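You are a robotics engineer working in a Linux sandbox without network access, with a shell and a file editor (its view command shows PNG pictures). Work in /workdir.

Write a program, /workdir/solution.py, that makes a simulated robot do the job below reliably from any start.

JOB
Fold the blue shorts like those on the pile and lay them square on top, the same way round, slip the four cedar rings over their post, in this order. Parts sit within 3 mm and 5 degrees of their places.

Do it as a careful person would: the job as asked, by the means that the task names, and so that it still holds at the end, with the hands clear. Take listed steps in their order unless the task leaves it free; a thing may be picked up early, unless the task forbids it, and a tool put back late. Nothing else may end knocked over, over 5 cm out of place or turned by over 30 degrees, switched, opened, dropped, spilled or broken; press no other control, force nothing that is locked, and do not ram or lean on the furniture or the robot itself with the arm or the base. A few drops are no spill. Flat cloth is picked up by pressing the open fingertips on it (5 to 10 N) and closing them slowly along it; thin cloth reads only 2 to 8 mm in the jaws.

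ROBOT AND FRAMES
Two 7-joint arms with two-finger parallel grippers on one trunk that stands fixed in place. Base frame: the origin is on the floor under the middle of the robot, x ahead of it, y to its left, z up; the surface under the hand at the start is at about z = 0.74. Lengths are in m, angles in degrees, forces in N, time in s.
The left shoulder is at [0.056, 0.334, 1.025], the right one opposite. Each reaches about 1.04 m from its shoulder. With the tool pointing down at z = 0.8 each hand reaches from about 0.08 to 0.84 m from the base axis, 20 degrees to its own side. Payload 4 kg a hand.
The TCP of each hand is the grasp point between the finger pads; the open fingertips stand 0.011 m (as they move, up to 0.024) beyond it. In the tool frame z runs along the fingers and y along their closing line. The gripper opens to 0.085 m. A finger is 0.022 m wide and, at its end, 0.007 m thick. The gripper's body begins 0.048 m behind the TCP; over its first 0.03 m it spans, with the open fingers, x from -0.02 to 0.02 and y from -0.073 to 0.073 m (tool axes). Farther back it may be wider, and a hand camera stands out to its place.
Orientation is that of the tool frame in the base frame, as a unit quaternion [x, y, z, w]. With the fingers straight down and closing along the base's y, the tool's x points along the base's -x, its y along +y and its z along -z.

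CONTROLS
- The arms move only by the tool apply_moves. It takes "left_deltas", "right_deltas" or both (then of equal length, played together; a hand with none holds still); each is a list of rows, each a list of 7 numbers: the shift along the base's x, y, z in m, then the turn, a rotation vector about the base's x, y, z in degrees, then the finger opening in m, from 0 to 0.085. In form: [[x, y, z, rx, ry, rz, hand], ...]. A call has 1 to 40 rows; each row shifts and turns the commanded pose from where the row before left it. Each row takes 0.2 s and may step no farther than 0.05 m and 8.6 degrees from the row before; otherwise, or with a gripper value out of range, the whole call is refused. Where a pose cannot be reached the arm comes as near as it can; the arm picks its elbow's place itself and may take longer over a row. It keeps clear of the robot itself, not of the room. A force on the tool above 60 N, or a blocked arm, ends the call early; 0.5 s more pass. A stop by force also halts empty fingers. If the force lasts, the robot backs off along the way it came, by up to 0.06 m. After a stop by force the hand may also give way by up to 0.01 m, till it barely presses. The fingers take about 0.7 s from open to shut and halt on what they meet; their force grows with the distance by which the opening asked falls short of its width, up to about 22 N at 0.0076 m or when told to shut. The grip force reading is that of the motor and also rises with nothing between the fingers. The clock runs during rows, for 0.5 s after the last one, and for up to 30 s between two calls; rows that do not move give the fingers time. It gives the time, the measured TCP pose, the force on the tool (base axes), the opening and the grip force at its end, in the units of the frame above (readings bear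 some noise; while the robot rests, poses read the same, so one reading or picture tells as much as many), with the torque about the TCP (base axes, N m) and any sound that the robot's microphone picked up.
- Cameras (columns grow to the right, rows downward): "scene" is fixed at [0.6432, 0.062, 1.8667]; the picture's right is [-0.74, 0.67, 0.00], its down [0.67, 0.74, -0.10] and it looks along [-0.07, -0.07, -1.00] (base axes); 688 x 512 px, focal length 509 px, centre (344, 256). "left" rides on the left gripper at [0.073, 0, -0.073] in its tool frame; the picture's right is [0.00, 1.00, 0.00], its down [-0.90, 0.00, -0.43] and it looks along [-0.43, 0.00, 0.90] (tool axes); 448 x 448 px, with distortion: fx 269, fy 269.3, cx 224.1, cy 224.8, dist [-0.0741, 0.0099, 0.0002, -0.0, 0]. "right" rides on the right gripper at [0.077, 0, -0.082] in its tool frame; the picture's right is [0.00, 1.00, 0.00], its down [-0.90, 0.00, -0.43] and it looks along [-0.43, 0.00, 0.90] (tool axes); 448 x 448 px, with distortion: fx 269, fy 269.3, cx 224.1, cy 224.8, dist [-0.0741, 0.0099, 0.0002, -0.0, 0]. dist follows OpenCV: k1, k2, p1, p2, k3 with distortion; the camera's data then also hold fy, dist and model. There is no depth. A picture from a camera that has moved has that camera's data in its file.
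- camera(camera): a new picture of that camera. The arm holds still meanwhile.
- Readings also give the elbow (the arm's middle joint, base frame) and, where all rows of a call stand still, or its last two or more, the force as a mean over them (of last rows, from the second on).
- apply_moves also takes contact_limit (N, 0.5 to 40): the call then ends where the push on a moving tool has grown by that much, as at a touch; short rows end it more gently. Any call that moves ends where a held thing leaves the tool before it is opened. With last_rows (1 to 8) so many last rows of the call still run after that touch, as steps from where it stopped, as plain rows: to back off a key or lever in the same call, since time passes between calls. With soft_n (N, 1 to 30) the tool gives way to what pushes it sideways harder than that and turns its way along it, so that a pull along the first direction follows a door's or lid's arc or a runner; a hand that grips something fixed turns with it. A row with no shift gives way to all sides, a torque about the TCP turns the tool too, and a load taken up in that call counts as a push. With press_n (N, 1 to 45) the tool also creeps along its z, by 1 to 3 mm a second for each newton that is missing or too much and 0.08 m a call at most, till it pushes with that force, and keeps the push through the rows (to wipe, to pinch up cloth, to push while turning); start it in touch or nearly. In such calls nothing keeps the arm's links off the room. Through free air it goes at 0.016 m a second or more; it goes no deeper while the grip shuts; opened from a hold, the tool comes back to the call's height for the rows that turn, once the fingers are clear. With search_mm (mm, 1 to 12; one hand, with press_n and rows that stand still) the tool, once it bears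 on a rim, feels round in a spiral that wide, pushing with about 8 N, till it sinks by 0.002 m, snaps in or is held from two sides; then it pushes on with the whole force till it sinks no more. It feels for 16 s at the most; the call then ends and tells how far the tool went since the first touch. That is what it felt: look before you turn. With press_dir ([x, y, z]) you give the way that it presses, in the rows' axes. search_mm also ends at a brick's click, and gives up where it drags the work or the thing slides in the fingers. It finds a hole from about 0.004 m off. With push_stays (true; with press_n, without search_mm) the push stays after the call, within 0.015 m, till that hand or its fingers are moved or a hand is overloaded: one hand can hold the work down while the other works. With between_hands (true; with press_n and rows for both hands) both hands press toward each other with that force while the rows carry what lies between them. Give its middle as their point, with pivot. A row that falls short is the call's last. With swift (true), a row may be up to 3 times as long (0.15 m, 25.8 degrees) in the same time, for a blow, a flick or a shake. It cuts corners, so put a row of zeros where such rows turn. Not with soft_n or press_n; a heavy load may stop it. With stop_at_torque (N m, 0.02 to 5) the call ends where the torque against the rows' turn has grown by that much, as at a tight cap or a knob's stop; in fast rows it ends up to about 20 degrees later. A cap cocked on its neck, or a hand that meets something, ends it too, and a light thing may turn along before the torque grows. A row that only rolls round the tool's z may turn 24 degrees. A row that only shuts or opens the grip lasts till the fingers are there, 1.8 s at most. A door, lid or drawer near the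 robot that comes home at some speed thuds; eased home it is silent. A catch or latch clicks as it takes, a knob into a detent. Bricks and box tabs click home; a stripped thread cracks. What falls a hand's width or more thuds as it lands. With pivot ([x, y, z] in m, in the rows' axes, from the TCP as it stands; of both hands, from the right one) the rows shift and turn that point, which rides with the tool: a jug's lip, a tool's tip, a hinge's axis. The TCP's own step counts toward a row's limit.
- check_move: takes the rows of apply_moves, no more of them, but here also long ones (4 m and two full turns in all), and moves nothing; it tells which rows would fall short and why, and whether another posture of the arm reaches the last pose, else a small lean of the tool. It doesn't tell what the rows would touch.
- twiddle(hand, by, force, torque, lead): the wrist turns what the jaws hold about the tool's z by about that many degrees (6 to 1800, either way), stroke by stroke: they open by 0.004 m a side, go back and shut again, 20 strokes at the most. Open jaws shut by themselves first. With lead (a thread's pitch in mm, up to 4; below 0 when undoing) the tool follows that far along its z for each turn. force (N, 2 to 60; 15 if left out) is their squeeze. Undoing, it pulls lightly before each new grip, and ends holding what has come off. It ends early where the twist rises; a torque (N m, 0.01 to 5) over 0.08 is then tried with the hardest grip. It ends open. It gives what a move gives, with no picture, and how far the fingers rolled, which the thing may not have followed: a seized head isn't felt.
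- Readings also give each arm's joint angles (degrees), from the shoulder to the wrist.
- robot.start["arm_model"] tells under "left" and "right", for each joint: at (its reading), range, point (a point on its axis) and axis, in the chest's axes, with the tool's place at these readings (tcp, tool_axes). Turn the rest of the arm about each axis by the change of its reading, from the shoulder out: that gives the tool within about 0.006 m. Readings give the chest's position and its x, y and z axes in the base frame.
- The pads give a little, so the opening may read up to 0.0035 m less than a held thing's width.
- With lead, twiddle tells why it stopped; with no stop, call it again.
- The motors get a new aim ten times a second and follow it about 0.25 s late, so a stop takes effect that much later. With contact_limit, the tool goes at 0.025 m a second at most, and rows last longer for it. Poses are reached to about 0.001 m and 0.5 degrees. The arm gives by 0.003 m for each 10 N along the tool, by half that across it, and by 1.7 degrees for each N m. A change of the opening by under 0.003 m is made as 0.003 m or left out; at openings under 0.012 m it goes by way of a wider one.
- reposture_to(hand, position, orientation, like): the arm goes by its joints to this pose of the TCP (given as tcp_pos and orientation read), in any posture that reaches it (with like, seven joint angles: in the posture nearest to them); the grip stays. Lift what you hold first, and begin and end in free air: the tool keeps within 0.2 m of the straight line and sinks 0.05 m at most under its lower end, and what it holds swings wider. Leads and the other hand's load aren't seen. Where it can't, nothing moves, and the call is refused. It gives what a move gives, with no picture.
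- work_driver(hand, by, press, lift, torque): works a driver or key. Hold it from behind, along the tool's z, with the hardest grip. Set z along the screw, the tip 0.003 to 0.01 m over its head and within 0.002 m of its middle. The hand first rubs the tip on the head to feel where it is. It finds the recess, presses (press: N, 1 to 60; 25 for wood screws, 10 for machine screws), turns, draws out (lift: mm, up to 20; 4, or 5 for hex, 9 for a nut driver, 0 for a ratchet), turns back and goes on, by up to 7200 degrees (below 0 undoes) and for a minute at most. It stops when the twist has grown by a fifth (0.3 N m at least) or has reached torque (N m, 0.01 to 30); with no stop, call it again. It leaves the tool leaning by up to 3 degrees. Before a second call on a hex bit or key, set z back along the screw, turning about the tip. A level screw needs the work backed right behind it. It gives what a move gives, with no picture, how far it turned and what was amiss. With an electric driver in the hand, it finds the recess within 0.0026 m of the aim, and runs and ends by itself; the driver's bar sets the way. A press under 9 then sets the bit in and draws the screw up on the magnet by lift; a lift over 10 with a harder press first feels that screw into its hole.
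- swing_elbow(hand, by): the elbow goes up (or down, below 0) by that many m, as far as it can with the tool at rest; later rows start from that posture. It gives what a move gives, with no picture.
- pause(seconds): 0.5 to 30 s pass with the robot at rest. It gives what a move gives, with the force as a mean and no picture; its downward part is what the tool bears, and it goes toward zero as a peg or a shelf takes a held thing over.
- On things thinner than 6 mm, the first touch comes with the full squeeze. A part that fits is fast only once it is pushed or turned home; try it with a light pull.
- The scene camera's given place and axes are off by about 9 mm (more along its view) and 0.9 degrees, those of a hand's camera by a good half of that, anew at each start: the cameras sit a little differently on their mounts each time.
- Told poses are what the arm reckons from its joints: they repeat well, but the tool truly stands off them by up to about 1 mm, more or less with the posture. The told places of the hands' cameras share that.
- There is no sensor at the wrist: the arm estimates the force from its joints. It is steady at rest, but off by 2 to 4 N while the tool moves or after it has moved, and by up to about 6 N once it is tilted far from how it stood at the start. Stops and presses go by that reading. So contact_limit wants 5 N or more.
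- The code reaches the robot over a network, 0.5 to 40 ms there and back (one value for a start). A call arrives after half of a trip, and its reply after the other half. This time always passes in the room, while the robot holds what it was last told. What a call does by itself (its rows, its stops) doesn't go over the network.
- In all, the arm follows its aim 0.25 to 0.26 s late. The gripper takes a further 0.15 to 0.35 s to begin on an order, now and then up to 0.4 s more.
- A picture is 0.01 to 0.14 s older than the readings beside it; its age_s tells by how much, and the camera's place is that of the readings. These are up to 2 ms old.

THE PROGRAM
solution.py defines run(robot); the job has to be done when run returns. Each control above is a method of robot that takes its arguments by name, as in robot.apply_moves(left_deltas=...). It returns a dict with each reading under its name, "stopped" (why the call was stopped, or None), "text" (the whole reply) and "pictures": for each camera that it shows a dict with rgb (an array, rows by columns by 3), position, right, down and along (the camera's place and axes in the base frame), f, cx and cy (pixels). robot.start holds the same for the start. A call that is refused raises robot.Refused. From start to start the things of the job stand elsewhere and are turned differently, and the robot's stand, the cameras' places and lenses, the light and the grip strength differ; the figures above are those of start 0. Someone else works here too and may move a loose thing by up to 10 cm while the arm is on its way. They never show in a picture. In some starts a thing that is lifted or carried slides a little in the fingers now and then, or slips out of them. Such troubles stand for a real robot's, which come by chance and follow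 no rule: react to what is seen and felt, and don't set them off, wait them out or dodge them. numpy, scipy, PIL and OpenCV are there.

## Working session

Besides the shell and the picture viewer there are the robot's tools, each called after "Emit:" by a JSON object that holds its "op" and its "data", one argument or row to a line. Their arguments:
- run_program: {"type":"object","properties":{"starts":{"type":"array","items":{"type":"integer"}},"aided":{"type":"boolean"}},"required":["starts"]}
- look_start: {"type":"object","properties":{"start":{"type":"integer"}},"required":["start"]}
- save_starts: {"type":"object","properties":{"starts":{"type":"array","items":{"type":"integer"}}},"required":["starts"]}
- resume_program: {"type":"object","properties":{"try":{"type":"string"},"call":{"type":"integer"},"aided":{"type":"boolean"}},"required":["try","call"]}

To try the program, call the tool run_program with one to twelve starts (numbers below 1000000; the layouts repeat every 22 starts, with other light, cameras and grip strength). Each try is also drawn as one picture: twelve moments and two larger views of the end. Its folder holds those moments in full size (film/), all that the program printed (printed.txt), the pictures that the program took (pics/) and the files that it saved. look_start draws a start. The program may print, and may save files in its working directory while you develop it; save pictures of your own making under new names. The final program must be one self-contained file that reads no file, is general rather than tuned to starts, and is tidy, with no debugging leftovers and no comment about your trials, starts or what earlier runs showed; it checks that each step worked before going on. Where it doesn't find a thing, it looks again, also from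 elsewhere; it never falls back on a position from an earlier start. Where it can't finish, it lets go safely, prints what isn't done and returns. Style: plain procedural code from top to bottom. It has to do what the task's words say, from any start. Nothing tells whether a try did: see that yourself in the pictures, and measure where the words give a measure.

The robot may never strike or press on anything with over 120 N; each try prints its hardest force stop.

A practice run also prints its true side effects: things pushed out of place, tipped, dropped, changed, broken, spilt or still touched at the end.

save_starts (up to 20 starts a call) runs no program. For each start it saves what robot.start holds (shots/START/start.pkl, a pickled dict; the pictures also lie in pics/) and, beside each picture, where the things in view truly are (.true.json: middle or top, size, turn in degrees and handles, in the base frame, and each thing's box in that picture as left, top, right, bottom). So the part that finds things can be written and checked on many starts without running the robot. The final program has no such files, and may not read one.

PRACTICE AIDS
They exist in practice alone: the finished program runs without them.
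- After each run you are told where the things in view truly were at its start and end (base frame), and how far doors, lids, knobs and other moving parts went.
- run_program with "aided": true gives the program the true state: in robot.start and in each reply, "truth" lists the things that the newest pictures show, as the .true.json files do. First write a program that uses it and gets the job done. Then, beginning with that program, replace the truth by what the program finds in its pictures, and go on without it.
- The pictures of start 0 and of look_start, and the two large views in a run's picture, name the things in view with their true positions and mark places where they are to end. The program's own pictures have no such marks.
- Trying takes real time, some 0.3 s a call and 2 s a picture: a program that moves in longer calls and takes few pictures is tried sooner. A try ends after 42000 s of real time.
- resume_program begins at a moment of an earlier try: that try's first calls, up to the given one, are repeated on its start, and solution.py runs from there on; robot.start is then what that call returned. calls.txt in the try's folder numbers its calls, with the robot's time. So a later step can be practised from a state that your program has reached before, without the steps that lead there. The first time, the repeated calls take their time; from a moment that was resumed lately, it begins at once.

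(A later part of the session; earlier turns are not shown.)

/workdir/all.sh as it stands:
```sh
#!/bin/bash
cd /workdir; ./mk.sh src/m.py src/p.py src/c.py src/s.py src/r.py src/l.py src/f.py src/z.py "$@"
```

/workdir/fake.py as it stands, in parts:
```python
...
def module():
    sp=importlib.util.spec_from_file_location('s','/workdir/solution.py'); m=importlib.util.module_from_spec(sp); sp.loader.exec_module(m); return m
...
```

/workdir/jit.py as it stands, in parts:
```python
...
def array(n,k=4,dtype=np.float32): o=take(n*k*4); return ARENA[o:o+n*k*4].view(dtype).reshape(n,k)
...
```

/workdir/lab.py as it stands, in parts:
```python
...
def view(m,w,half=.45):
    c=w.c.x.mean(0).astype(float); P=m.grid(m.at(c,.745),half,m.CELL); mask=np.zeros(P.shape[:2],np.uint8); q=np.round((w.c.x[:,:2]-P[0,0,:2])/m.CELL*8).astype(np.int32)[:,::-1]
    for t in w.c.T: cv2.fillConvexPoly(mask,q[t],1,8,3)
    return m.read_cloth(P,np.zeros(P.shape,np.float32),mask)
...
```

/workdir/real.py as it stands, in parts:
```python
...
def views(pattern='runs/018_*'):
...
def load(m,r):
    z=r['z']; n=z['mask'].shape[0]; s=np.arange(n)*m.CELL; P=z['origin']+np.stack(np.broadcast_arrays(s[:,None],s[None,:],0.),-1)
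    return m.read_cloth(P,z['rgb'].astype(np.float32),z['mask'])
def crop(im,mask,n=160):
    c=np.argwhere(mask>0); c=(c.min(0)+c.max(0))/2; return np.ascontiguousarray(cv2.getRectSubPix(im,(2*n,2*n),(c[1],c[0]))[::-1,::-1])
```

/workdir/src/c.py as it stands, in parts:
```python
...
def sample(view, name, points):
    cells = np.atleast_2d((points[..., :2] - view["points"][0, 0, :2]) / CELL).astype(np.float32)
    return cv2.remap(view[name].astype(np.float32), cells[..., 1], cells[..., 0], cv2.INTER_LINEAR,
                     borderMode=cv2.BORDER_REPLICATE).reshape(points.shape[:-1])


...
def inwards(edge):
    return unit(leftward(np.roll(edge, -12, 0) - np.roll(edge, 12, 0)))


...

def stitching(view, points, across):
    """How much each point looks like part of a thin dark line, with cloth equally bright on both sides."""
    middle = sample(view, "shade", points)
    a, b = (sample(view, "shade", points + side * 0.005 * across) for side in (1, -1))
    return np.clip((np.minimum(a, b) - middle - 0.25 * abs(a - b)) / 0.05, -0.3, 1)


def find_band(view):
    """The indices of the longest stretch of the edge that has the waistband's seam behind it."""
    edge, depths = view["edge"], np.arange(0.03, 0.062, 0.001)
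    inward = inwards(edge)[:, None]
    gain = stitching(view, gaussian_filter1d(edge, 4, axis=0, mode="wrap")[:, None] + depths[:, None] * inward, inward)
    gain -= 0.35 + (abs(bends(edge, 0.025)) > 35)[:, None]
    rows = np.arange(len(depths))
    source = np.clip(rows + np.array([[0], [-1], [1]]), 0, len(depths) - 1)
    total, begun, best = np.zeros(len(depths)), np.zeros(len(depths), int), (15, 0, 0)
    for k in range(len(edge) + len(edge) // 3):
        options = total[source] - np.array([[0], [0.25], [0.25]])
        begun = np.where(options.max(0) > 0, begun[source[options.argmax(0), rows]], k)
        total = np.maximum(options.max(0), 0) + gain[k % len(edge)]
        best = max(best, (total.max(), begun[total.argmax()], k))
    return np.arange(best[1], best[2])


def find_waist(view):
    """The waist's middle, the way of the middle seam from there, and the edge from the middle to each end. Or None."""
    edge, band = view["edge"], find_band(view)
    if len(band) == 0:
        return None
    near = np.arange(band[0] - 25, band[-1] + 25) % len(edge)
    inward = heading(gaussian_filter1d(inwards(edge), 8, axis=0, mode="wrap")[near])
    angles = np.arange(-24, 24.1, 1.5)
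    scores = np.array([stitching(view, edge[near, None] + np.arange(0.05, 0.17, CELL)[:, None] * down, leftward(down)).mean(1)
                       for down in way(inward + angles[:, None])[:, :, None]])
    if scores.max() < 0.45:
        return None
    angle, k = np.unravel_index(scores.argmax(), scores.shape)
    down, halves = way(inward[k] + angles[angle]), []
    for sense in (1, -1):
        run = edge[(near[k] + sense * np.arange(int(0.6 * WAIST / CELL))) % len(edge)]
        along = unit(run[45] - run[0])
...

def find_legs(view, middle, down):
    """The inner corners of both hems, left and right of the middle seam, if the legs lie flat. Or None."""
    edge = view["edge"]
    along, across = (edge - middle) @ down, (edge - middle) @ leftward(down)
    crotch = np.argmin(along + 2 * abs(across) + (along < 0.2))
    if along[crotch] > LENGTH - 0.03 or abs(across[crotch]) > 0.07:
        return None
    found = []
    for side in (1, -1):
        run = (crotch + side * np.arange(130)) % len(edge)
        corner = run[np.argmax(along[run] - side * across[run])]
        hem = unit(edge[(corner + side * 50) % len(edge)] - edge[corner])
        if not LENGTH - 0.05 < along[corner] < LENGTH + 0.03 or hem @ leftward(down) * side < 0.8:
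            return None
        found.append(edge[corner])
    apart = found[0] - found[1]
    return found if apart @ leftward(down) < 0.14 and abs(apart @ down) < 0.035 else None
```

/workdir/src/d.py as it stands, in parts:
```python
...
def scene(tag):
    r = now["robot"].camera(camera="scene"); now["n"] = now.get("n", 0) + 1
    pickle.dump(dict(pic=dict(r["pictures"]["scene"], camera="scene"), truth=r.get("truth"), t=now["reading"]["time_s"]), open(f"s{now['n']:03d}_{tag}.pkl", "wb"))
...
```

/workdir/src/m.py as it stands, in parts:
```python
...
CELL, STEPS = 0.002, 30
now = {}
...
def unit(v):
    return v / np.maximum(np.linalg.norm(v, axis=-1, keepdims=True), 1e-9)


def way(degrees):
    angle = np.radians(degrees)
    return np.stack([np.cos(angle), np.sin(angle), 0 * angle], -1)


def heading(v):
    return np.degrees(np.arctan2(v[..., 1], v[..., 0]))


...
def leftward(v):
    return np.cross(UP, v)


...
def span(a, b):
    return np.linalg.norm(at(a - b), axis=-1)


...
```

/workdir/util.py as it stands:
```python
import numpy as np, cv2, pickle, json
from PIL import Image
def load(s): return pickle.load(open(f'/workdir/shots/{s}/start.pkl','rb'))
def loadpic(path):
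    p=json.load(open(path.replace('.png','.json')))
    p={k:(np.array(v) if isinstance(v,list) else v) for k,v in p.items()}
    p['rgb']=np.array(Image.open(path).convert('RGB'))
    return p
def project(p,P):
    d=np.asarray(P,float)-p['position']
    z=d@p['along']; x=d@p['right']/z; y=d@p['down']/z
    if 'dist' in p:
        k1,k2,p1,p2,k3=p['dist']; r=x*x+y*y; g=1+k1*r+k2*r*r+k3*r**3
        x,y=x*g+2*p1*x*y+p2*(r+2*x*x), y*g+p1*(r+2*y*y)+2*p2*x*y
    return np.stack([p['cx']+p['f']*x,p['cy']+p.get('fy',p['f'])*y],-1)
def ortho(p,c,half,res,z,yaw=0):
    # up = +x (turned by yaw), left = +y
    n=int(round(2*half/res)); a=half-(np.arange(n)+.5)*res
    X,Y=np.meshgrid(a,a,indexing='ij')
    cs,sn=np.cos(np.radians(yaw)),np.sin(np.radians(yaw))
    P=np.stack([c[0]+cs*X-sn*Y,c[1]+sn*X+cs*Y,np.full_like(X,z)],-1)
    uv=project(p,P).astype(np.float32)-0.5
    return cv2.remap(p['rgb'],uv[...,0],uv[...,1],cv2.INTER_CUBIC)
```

```bash
cd /workdir && cat src/e9.py | cut -c1-220 | sed -n 1,131p; ls runs/016_start0; cat runs/016_start0/log.txt | cut -c1-200 | head -30
```

```text
import os
def proj(p,P):
    d=np.asarray(P,float)-p['position']; z=d@p['along']
    return np.stack([p['cx']+p['f']*(d@p['right'])/z,p['cy']+p['f']*(d@p['down'])/z],-1)
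def samp(p,P):
    uv=proj(p,P+S['off']).astype(np.float32)-.5
    if uv.ndim==2: return cv2.remap(np.asarray(p['rgb']),uv[None,:,0],uv[None,:,1],cv2.INTER_LINEAR)[0].astype(float)
    return cv2.remap(np.asarray(p['rgb']),uv[...,0],uv[...,1],cv2.INTER_LINEAR).astype(float)
def blue(p,P):
    c=samp(p,P); return (c[...,2]-c[...,0])/(c.sum(-1)+20)>.1
def calib(p):
    S['off']=np.zeros(3); o=[]
    g=np.arange(-.075,.075,.002); X,Y=np.meshgrid(g,g)
    for t in S['truth']:
        if t['name'] in ('cedar ring','ring post'):
            c=samp(p,np.dstack([X+t['centre'][0],Y+t['centre'][1],X*0+.752])); m=(c[...,0]-c[...,2])/(c.sum(-1)+20)>.2
            if m.sum()>150: o.append([X[m].mean(),Y[m].mean(),0])
    S['off']=np.median(o,0); print('off',np.round(o,3).tolist())
def look():
    p=cam('scene'); tell(); t=shorts(); return p,np.array(t['own_corners']),np.array(t['neck']),np.array(t['centre'])
def away(*hs): fast({h:[(np.array([.36,s*.46,.98]),carry(h,[.36,s*.46,.98],0))] for h,s in (('left',1),('right',-1)) if h in hs})
def two(pts,y0,**kw):
    W={'left':[],'right':[]}
    for l,r in pts:
        a=head(np.array(l)-r)
        W['left'].append((np.array(l),carry('left',l,y0['left']+a))); W['right'].append((np.array(r),carry('right',r,y0['right']+a)))
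    return path(W,**{'step':.05,**kw})
def pair(c,a,sep): return np.array(c)+hv(a)*sep/2,np.array(c)-hv(a)*sep/2
def rel():
    a=head(pos('left')-pos('right')); return {h:yaw_of(h)-a for h in ('left','right')}
def shake(d):
    S['r']=S['robot'].apply_moves(swift=True,**{h+'_deltas':[[*map(float,np.array(d)*k),0,0,0,0] for k in (1,0,-1,0,1,0,-1,0)] for h in ('left','right')})
def spread(a,b,mode,cl=(90,90)):
    pinch({'left':(a,cl[0]),'right':(b,cl[1])},op=.05)
    sep=np.linalg.norm(pos('left')-pos('right')); sep=min(max(sep,.28),.5); a0=head(pos('left')-pos('right')); c0=(pos('left')+pos('right'))/2
    if a0<-90: a0+=360
    y0={'left':-90,'right':-90}; W={h:[(P3(pos(h),.92),carry(h,P3(pos(h),.92),0))] for h in y0}
    for h,p,q in zip(y0,pair(P3(c0,1.1),(a0+90)/2,sep),pair([.72,0,1.25],90,sep)): W[h]+=[(p,carry(h,p,0)),(q,carry(h,q,0))]
    path(W,step=.05); status('up')
    if mode==2: shake([0,0,-.07])
    if mode>=1:
        two([pair([.72,0,1.25],90,.56)],y0,contact_limit=7); sep=np.linalg.norm(pos('left')-pos('right'))-.02; status('taut'); print('sep',sep)
    look()
    two([pair([.92,0,1.2],90,sep),pair([.72,0,.95],90,sep),pair([.53,0,.79],90,sep)],y0); release('left','right',op=.05); away('left','right')
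def sweep2(h,edge,inward,xdir,bite=.04,tilt=6):
    op=bite+.02; d=unit(P3(inward,0)); t=np.radians(tilt); z=d*np.sin(t)-np.array([0,0,np.cos(t)])
    xd=np.array([-d[1],d[0],0]); xd=xd if xd@np.array(xdir)>0 else -xd
    y=d*np.cos(t)+np.array([0,0,np.sin(t)]); z0=z
    for pit in np.radians(np.arange(0,60,2)):
        z=z0*np.cos(pit)+xd*np.sin(pit)
        if margin(h,P3(edge,.81)-xd*.02,z)>2: break
    R=tool(z,xd)
    def at(g): return P3(edge,ZT-.0005+.01*np.sin(pit))+d*(bite-g)+y*(g/2+.004)-d*.004-z*ext(g)+xd*.01*min(1,4*pit)
    print('  sweep margin',margin(h,at(op)+[0,0,.04],z))
    path({h:[(at(op)+[0,0,.04],R,op),(at(op)+[0,0,.008],R,op,2),(at(op),R,op,1)]},step=.05); status('pressed')
    path({h:[(at(g),R,g) for g in np.linspace(op,.014,4)[1:]]+[(None,None,0,1)]}); status('swept')
def ipair(p,N,O):
    a=unit(P3((O[0]+O[1])/2-N,0)); b=np.array([-a[1],a[0],0]); N=P3(N,.745)
    L=np.arange(.3,.5,.002); ends=[L[np.nonzero(blue(p,N+L[:,None]*a+b*s))[0][-1]] for s in (-.09,.09)]; e=min(ends)-.022
    s=np.arange(-.07,.07,.001); gap=s[~blue(p,N+a*e+s[:,None]*b)]; print('ends',ends,'gap',(gap.min(),gap.max()) if len(gap) else None)
    return N+a*e+b*(gap.mean() if len(gap) else 0)
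def centre_lay():
    y0=rel(); L=np.linalg.norm((pos('left')-pos('right'))[:2])-.008; l,r=pos('left'),pos('right')
    pts=[(P3(l,.9),P3(r,.88)),(P3(l,1.07),P3(r,1.02))]
    for x,zl,zr in ((.52,1.07,1.02),(.56,1.02,.97),(.66,.91,.88),(.78,.778,.778)): pts.append((np.array([x,-.12+L,zl]),np.array([x,-.12,zr])))
    two(pts[:3],y0); status('hang'); look(); two(pts[3:],y0); status('folded'); release('left','right',op=.05); away('left','right')
def run(robot):
    init(robot); k=int(os.getcwd().split('start')[-1])//22
    mode,F,G,bite=[(0,1,1,.04),(1,1,2,.04),(2,3,1,.04),(0,3,2,.05),(1,4,1,.04),(2,4,2,.04),(1,5,1,.05),(2,5,2,.04),(1,1,1,.05),(1,3,1,.03),(0,5,1,.03),(2,1,2,.04)][k%12]
    print('VARIANT',mode,F,G,bite)
    flip(); away('left','right'); p,O,N,Cn=look(); calib(p)
    spread([.553,.024],[.816,-.072],mode)
    for it in range(3):
        p,O,N,Cn=look()
        if np.linalg.norm(O[2]-O[3])>.27 and O[2:,2].max()<.772: break
        a,b=sorted(O[:2],key=lambda q:-q[1]); spread((a+unit(Cn-a)*.02)[:2],(b+unit(Cn-b)*.02)[:2],1)
    W1,W2=sorted(O[2:],key=lambda q:q[1]+.3*q[0]); u=unit(P3(W2-W1,0)); d=np.array([-u[1],u[0],0]); hd=head(u); print('body side',d@(Cn-N))
    u1,u2=unit(P3(N-W1,0)),unit(P3(N-W2,0))
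    pinch({'left':((W2+u2*.02+d*.016)[:2],max(hd,45)),'right':((W1+u1*.02+d*.016)[:2],hd)},op=.04)
    sep=.303; c1=np.array([.745,-.12,.774]); dl=hv(90); y0=rel(); c0=(pos('left')+pos('right'))/2; s0=min(sep,np.linalg.norm(pos('left')-pos('right')))
    two([pair(P3(c0,.92),hd,s0),pair([.70,.08,1.15],hd/2,sep),pair(c1+dl*.33+[0,0,.48],0,sep)],y0); status('hang')
    if k%2: shake([0,.05,0])
    look()
    two([pair(c1+dl*a+[0,0,z],0,sep) for a,z in ((.5,.46),(.44,.41),(.30,.28),(.15,.12),(0,0))],y0); status('laid')
    if F in (1,3): release('left','right'); away('left','right')
    elif F==4: release('right'); away('right')
    else: release('left'); away('left')
    p,O,N,Cn=look(); On,Of=sorted(O[:2],key=lambda p:p[0]); Wn,Wf=sorted(O[2:],key=lambda p:p[0])
    def arc(h,a,b,yaw): return [(x,carry(h,x,yaw)) for x in [P3(a+(b-a)*f,.768+.01*f+hg*np.linalg.norm((b-a)[:2])) for f,hg in ((.1,.12),(.3,.29),(.5,.42),(.7,.29),(.9,.11),(1,0))]]
    if F==1:
        a=Of+[-.015,-.016,0]; b=P3([2*N[0]-a[0],a[1]],0); w=Wf+[-.015,.02,0]; w2=P3([2*N[0]-w[0],w[1]],0)
        pinch({'left':(a,90),'right':(w,90)},op=.04,depth=-.0005)
        path({'left':arc('left',a,b,yaw_of('left')),'right':arc('right',w,w2,yaw_of('right'))},step=.05); release('left','right'); away('left','right'); look()
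        W={}
        for h,f in (('left',.75),('right',.15)):
            q=w2+(b-w2)*f; R=tool([0,0,-1],[1,0,0]); z=.749+.024
            W[h]=[(P3(q+[.10,0,0],z+.04),R,0),(P3(q+[.10,0,0],z),R,0,2),(P3(q+[-.06,0,0],z),R,0,6),(P3(q+[-.07,0,0],z+.05),R,0)]
        path(W,step=.05); status('wiped'); away('left','right')
    if F==3:
        I=ipair(p,N,O); sweep2('right',N,I-N,[1,0,0],bite=bite-.005,tilt=3); pinch({'left':(I,head(I-N)+90)},op=.085,depth=.001,hover=.03); centre_lay()
    if F==4:
        a=pos('left'); path({'left':arc('left',a,a-[sep+.005,0,0],yaw_of('left'))},step=.05); release('left'); away('left')
    if F==5:
        I=ipair(p,N,O); pinch({'left':(I,head(I-N)+90)},op=.085,depth=.001,hover=.03); go('left',pos('left')+[0,0,.03])
        a=pos('right'); path({'right':arc('right',a,a+[sep+.005,0,0],yaw_of('right'))},step=.05); release('right'); away('right')
        p,O,N,Cn=look(); pinch({'right':(N+[.012,.018,0],0)},op=.05,depth=0); centre_lay()
    p,O,N,Cn=look()
    Wm=(O[2]+O[3])/2; e=unit(P3(Wm-N,0)); dd=np.array([e[1],-e[0],0]); print('half waist',np.linalg.norm(Wm-N),'chirality',dd@(Cn-N))
    A=hv(-9.5); Bv=hv(-99.5); K=np.array([.724,-.245,0])
    def slay(Lh,zs): return [(a,zs+h+.022) for a,h in ((.25,Lh+.03),(.22,Lh-.01),(.10,Lh-.04),(-.045,Lh-.198),(.05,Lh-.225),(.15,Lh-.32),(Lh-.186,.012))]
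    if G==1:
        sweep2('right',N+e*.11,dd,[1,0,0],bite=bite); cam('right'); yw=yaw_of('right'); yp=yw+wrap(head(-A)-head(dd)); q=pos('right')
        W=[(x,carry('right',x,y)) for x,y in ((q+[0,.03,.12],yw),(q+[0,.05,.32],yw),(np.array([.76,-.15,1.26]),(yw+yp)/2))]
        T=[K+A*a+Bv*.115+[0,0,z] for a,z in slay(.46-bite,.772)]
        path({'right':W+[(T[0],carry('right',T[0],yp))]},step=.05); status('hang')
        go('left',[.5,.05,1.0],tool([.45,-.4,.45],[0,0,1])); cam('left'); look()
        path({'right':[(x,carry('right',x,yp)) for x in T[1:4]]},step=.04); cam('left'); look()
        path({'right':[(x,carry('right',x,yp)) for x in T[4:]]},step=.04); status('onpile'); cam('left')
        path({'right':[(None,None,.06,1),(pos('right')+[.01,0,.06],)]}); away('right'); cam('left')
    else:
        pinch({'left':((N+e*.018+dd*.016)[:2],head(e)+20),'right':((Wm-e*.015+dd*.016)[:2],head(e))},op=.05,depth=0)
        y0=rel(); l,r=pos('left'),pos('right'); sep=np.linalg.norm((l-r)[:2]); c0=(l+r)/2; D=A*np.sin(.35)+Bv*np.cos(.35); K0=K-D*.42
        T=[pair(K0+A*a+Bv*.095+[0,0,z],80.5,sep) for a,z in slay(.435,.742)]
        two([pair(c0+[0,.03,.12],head(l-r),sep),pair(c0+[0,.08,.32],head(l-r),sep),pair([.72,.03,1.24],45,sep),T[0]],y0); status('hang'); look()
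        two(T[1:],y0,step=.04); status('packet'); release('left','right',op=.05); away('left','right')
        p,O,N,Cn=look(); o=min(O[:2],key=lambda q:q[1]); s=o-A*.018-Bv*.018
        pinch({'right':(s[:2],head(Bv))},op=.05,depth=0); q=pos('right'); t=K+A*.168+Bv*.282; yw=yaw_of('right')
        path({'right':[(x,carry('right',x,yw)) for x in (q+D*.02+[0,0,.05],P3(t-D*.03,q[2]+.052),P3(t,q[2]+.034))]},step=.03); status('slid')
        release('right',op=.05); away('right')
    look()
    P,R=look_at(np.array([.72,-.40,1.2]),[.76,-.40,.77],[1,0,0]); fast({'right':[(P,R,.085)]}); cam('right'); away('right')
calls.txt
film
film.png
log.txt
pics
printed.txt
s001_scene.pkl
s002_survey.pkl
s003_survey.pkl
s004_survey.pkl
s005_survey.pkl
s006_survey.pkl
s007_survey.pkl
s008_survey.pkl
s009_survey.pkl
s010_ring.pkl
s011_held.pkl
s012_nearpost.pkl
s013_over.pkl
s014_on.pkl
s015_done.pkl
s016_ring.pkl
s017_held.pkl
s018_nearpost.pkl
s019_over.pkl
s020_on.pkl
s021_done.pkl
solution.py
 travel t=8.1 real=15 l:[0.384, 0.563, 1.025] F[-0.7, -0.6, -0.6] g0.0853 q[-37, 14, -2, 94, 0, 72, 1] [-35, 14, 0, 94, 0, 72, 0] 
 travel t=15.9 real=32 r:[0.387, -0.565, 1.025] F[0.5, 0.6, 0.3] g0.0853 q[-35, 14, 1, 94, 0, 72, 2] [-35, 14, 0, 94, 0, 72, 0] 
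snap 1 scene scene
 travel t=20.7 real=43 l:[0.279, 0.684, 1.144] F[0.3, 2.8, -2.0] g0.0853 q[-36, -12, 1, 117, 43, 45, -81] [-36, -12, 0, 117, 43, 46, -82] 
snap 2 left survey
 travel t=30.4 real=60 l:[0.463, 0.506, 1.146] F[-1.3, 0.1, -2.3] g0.0853 q[-43, -6, 4, 112, -46, 51, 97] [-46, -6, 0, 112, -47, 50, 96] 
snap 3 left survey
 travel t=40.6 real=78 l:[0.514, 0.187, 1.146] F[-0.1, 0.8, 0.2] g0.0853 q[24, -1, -13, 107, 46, 47, -93] [38, -1, 0, 107, 46, 47, -94] 
snap 4 left survey
 travel t=50.4 real=94 l:[0.406, 0.002, 1.114] F[-1.5, -1.9, -1.2] g0.0853 q[35, -5, 5, 122, -59, 25, 87] [30, -4, 0, 121, -60, 25, 87] 
snap 5 left survey
 travel t=55.5 real=105 l:[0.384, 0.564, 1.025] F[0.7, -0.1, -1.3] g0.0853 q[-35, 14, 2, 94, 0, 72, 1] [-35, 14, 0, 94, 0, 72, 0] 
 travel t=60.3 real=114 r:[0.282, -0.685, 1.144] F[2.1, 1.2, 1.7] g0.0853 q[-38, -11, 0, 116, 42, 44, -80] [-36, -12, 0, 117, 43, 46, -82] 
snap 6 right survey
 travel t=70.0 real=129 r:[0.466, -0.508, 1.147] F[-1.2, 2.2, -1.2] g0.0853 q[-45, -5, 2, 111, -47, 51, 97] [-46, -6, 0, 112, -47, 50, 96] 
snap 7 right survey
 travel t=80.2 real=145 r:[0.518, -0.189, 1.147] F[-0.9, 1.6, -0.9] g0.0853 q[16, 0, -20, 107, 45, 47, -92] [38, -1, 0, 107, 46, 47, -94] 
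snap 8 right survey
 travel t=90.0 real=164 r:[0.408, -0.004, 1.115] F[-2.3, 1.0, 0.4] g0.0853 q[26, -5, -2, 122, -60, 26, 89] [30, -4, 0, 121, -60, 25, 87] 
snap 9 right survey
 travel t=95.1 real=176 r:[0.387, -0.565, 1.025] F[-0.6, 1.7, -0.2] g0.0853 q[-35, 14, 2, 94, -1, 72, 2] [-35, 14, 0, 94, 0, 72, 0] 
PILES []
ring [0.787, 0.353, 0.747] lean 6.0
 travel t=98.7 real=183 l:[0.786, 0.353, 0.884] F[-0.4, 0.3, -0.1] g0.0853 q[-2, 64, -1, 28, 1, 81, 0] [-2, 66, 0, 26, 0, 83, 0] 
snap 10 left ring
 move t=101.2 real=191 l:[0.786, 0.353, 0.765] F[1.1, -0.1, 0.7] g0.0408 q[-2, 70, -1, 38, 1, 66, 0]  
 move t=102.3 real=196 l:[0.785, 0.353, 0.868] F[0.2, -0.5, -1.9] g0.0408 q[-2, 65, -1, 30, 1, 79, 0]  
snap 11 left held
 move t=104.1 real=204 l:[0.621, 0.261, 0.868] F[0.0, 0.3, -0.2] g0.0408 q[5, 40, -4, 83, 3, 51, -2]  
snap 12 left nearpost
```

```bash
cd /workdir && cat > t5.py <<'E'
from util import *
import glob,re
ims=[]
for s in (33,55,77,99,121,143,165,187,209,231,253):
    F=sorted(glob.glob(f'runs/015_start{s}/pics/*scene.png')); k=s//22
    sep=re.findall(r'sep ([\d.]+)',open(f'runs/015_start{s}/printed.txt').read())
    for j in (3,5):
        im=ortho(loadpic(F[j]),(.7,-.03),.38,.003,.745)[...,::-1].copy(); cv2.putText(im,f"{s} mode{[0,1,2,0,1,2,1,2,1,1,0,2][k%12]} {[x[:4] for x in sep]}",(2,12),0,.4,(0,0,200),1,cv2.LINE_AA); ims.append(im)
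ims+=[ims[0]*0]*(-len(ims)%6); cv2.imwrite('v/a.png',np.vstack([np.hstack(ims[k:k+6]) for k in range(0,len(ims),6)]))
E
python t5.py
```

```text
(no output)
```

View /workdir/v/a.png

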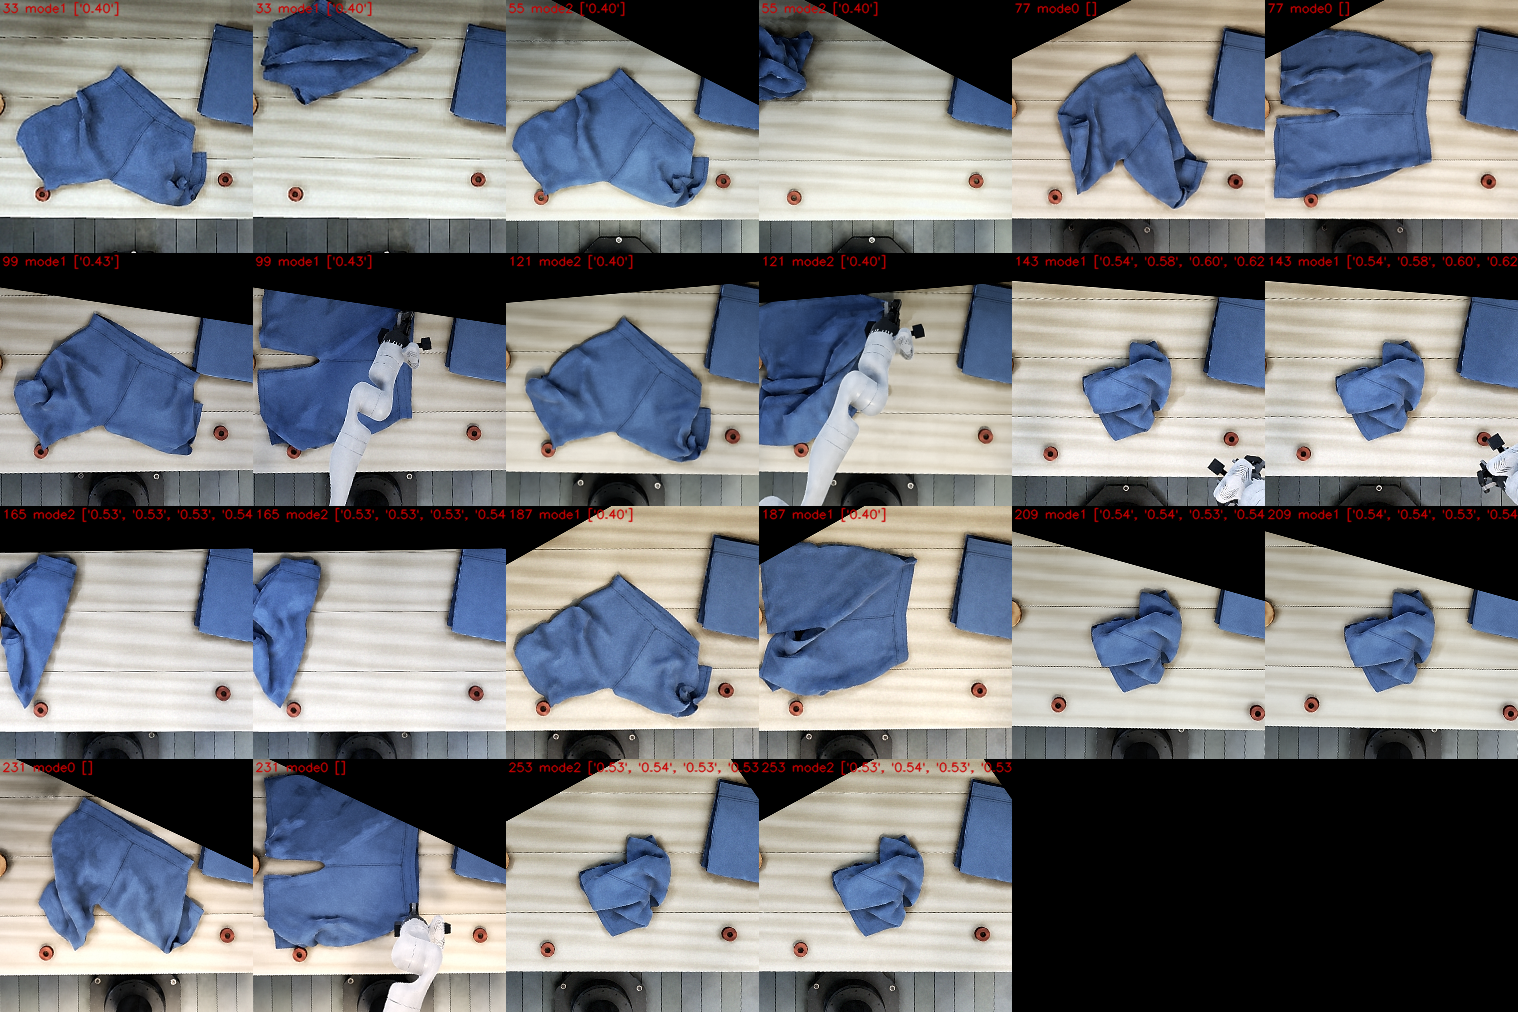

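```bash
cd /workdir && python - <<'E'
s=open('src/c.py').read()
a=s.index('def stitching'); b=s.index('def find_legs')
s=s[:a]+'''def stitching(view, points, across):
    """How much each point looks like part of a thin dark line, with cloth equally bright on both sides."""
    middle = sample(view, "shade", points)
    a, b = (sample(view, "shade", points + side * 0.005 * across) for side in (1, -1))
    return np.clip((np.minimum(a, b) - middle - 0.25 * abs(a - b)) / 0.05, -0.3, 1) * (np.maximum(a, b) - middle < 0.35)


def best_path(gain):
    """The rows and columns of the smooth path down a table of gains that has the greatest sum, and that sum."""
    total, came = np.zeros(gain.shape), np.zeros(gain.shape, int)
    for k in range(1, len(gain)):
        options = [0 * total[k], np.roll(total[k - 1], 1) - 0.4, total[k - 1], np.roll(total[k - 1], -1) - 0.4]
        came[k], total[k] = np.argmax(options, 0), np.max(options, 0) + gain[k]
    path = [np.unravel_index(total.argmax(), total.shape)]
    while came[path[-1]]:
        path.append((path[-1][0] - 1, (path[-1][1] + came[path[-1]] - 2) % gain.shape[1]))
    return tuple(np.transpose(path[::-1])), total.max()


def find_band(view):
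    """Points along the waistband's inner seam, with the band on their left. A second seam runs down its middle."""
    best, steps = (5, None), np.arange(-0.38, 0.38, CELL)
    for along in way(np.arange(0, 360, 15)):
        out = leftward(along)
        points = view["middle"] + steps[:, None, None] * along + steps[:, None] * out
        inside = sample(view, "distance", points) < -0.001
        line = cv2.blur(stitching(view, points, out) * inside, (1, 5))
        second = np.roll(cv2.dilate(line, np.ones((1, 3))), -10, 1)
        gain = np.minimum(line, 0.6) + np.minimum(second, np.clip(line, 0, 0.35)) - 0.32
        gain -= ~(inside & np.roll(inside, -14, 1)) + 0.25 * np.roll(inside, -33, 1)
        path, total = best_path(gain[::2])
        best = max(best, (total, points[::2][path]), key=lambda found: found[0])
    now["dbg"] = best[0]
    return best[1]


def find_waist(view):
    """The waist as its seam, the way out of the shorts from each point of it, and the middle's index or None. Or None."""
    seam = find_band(view)
    if seam is None:
        return None
    out = leftward(unit(gaussian_filter1d(np.gradient(seam, axis=0), 8, axis=0, mode="reflect")))
    scores = np.array([stitching(view, seam[:, None] + shift * leftward(down) + np.arange(0.01, 0.12, CELL)[:, None] * down, leftward(down)).mean(1)
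                       for down in way(heading(-out) + np.arange(-24, 24.1, 1.5)[:, None])[:, :, None] for shift in (0, CELL)]).max(0)
    now["dbg2"] = scores.max()
    return seam, out, scores.argmax() if scores.max() > 0.35 else None


def hemmed(view):
    """For each point of the edge, how clearly a hem's seam runs behind it."""
    edge = gaussian_filter1d(view["edge"], 3, axis=0, mode="wrap")
    inward = unit(leftward(np.roll(edge, -5, 0) - np.roll(edge, 5, 0)))[:, None]
    line = stitching(view, edge[:, None] + np.arange(0.013, 0.029, 0.001)[:, None] * inward, inward)
    return gaussian_filter1d(line, 6, axis=0, mode="wrap").max(1)


'''+s[b:]
open('src/c.py','w').write(s)
E
./all.sh; cat > t6.py <<'E'
import sys,real,cv2,numpy as np,time
from fake import module
from multiprocessing import Pool
m=module(); V=real.views()
def draw(v,name):
    s=v['shade']; hp=s-cv2.GaussianBlur(s,(0,0),4); g=np.clip(150+hp*400+(s-np.median(s[v['mask']>0]))*80,0,255); g[v['mask']==0]=235
    im=cv2.cvtColor(g.astype(np.uint8),cv2.COLOR_GRAY2BGR); px=lambda p:tuple(int(round(x)) for x in ((p-v['points'][0,0])/m.CELL)[1::-1])
    w=m.find_waist(v); t=f"{m.now['dbg']:.0f}"
    for p,h,i in zip(v['edge'],m.hemmed(v),m.inwards(v['edge'])):
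        if h>.15: cv2.line(im,px(p-.004*i),px(p-(.004+.04*(h-.15))*i),(0,150,0),1)
    if w:
        seam,out,k=w; L=np.r_[0,np.cumsum(m.span(seam[1:],seam[:-1]))]
        cv2.polylines(im,[np.int32([px(p) for p in seam])],False,(0,0,255),1)
        t+=f" {L[-1]:.3f} T{m.now['dbg2']:.2f}"
        if k is not None: cv2.circle(im,px(seam[k]),4,(255,0,0),-1); t+=f" {L[k]:.3f}"
    im=cv2.resize(real.crop(im,v['mask'],155),(256,256),interpolation=cv2.INTER_AREA); cv2.putText(im,f"{name} {t}",(2,12),0,.45,(0,0,200),1,cv2.LINE_AA); return im
def job(k): return draw(real.load(m,V[k]),V[k]['name'])
if __name__=='__main__':
    a,b=int(sys.argv[1]),int(sys.argv[2]); ims=[job(k) for k in range(a,min(b,len(V)))]
    ims+=[ims[0]*0]*(-len(ims)%6); cv2.imwrite('v/a.png',np.vstack([np.hstack(ims[k:k+6]) for k in range(0,len(ims),6)]))
E
time python t6.py 0 36
```

```text
real	0m21.090s
user	0m22.072s
sys	0m1.419s
```

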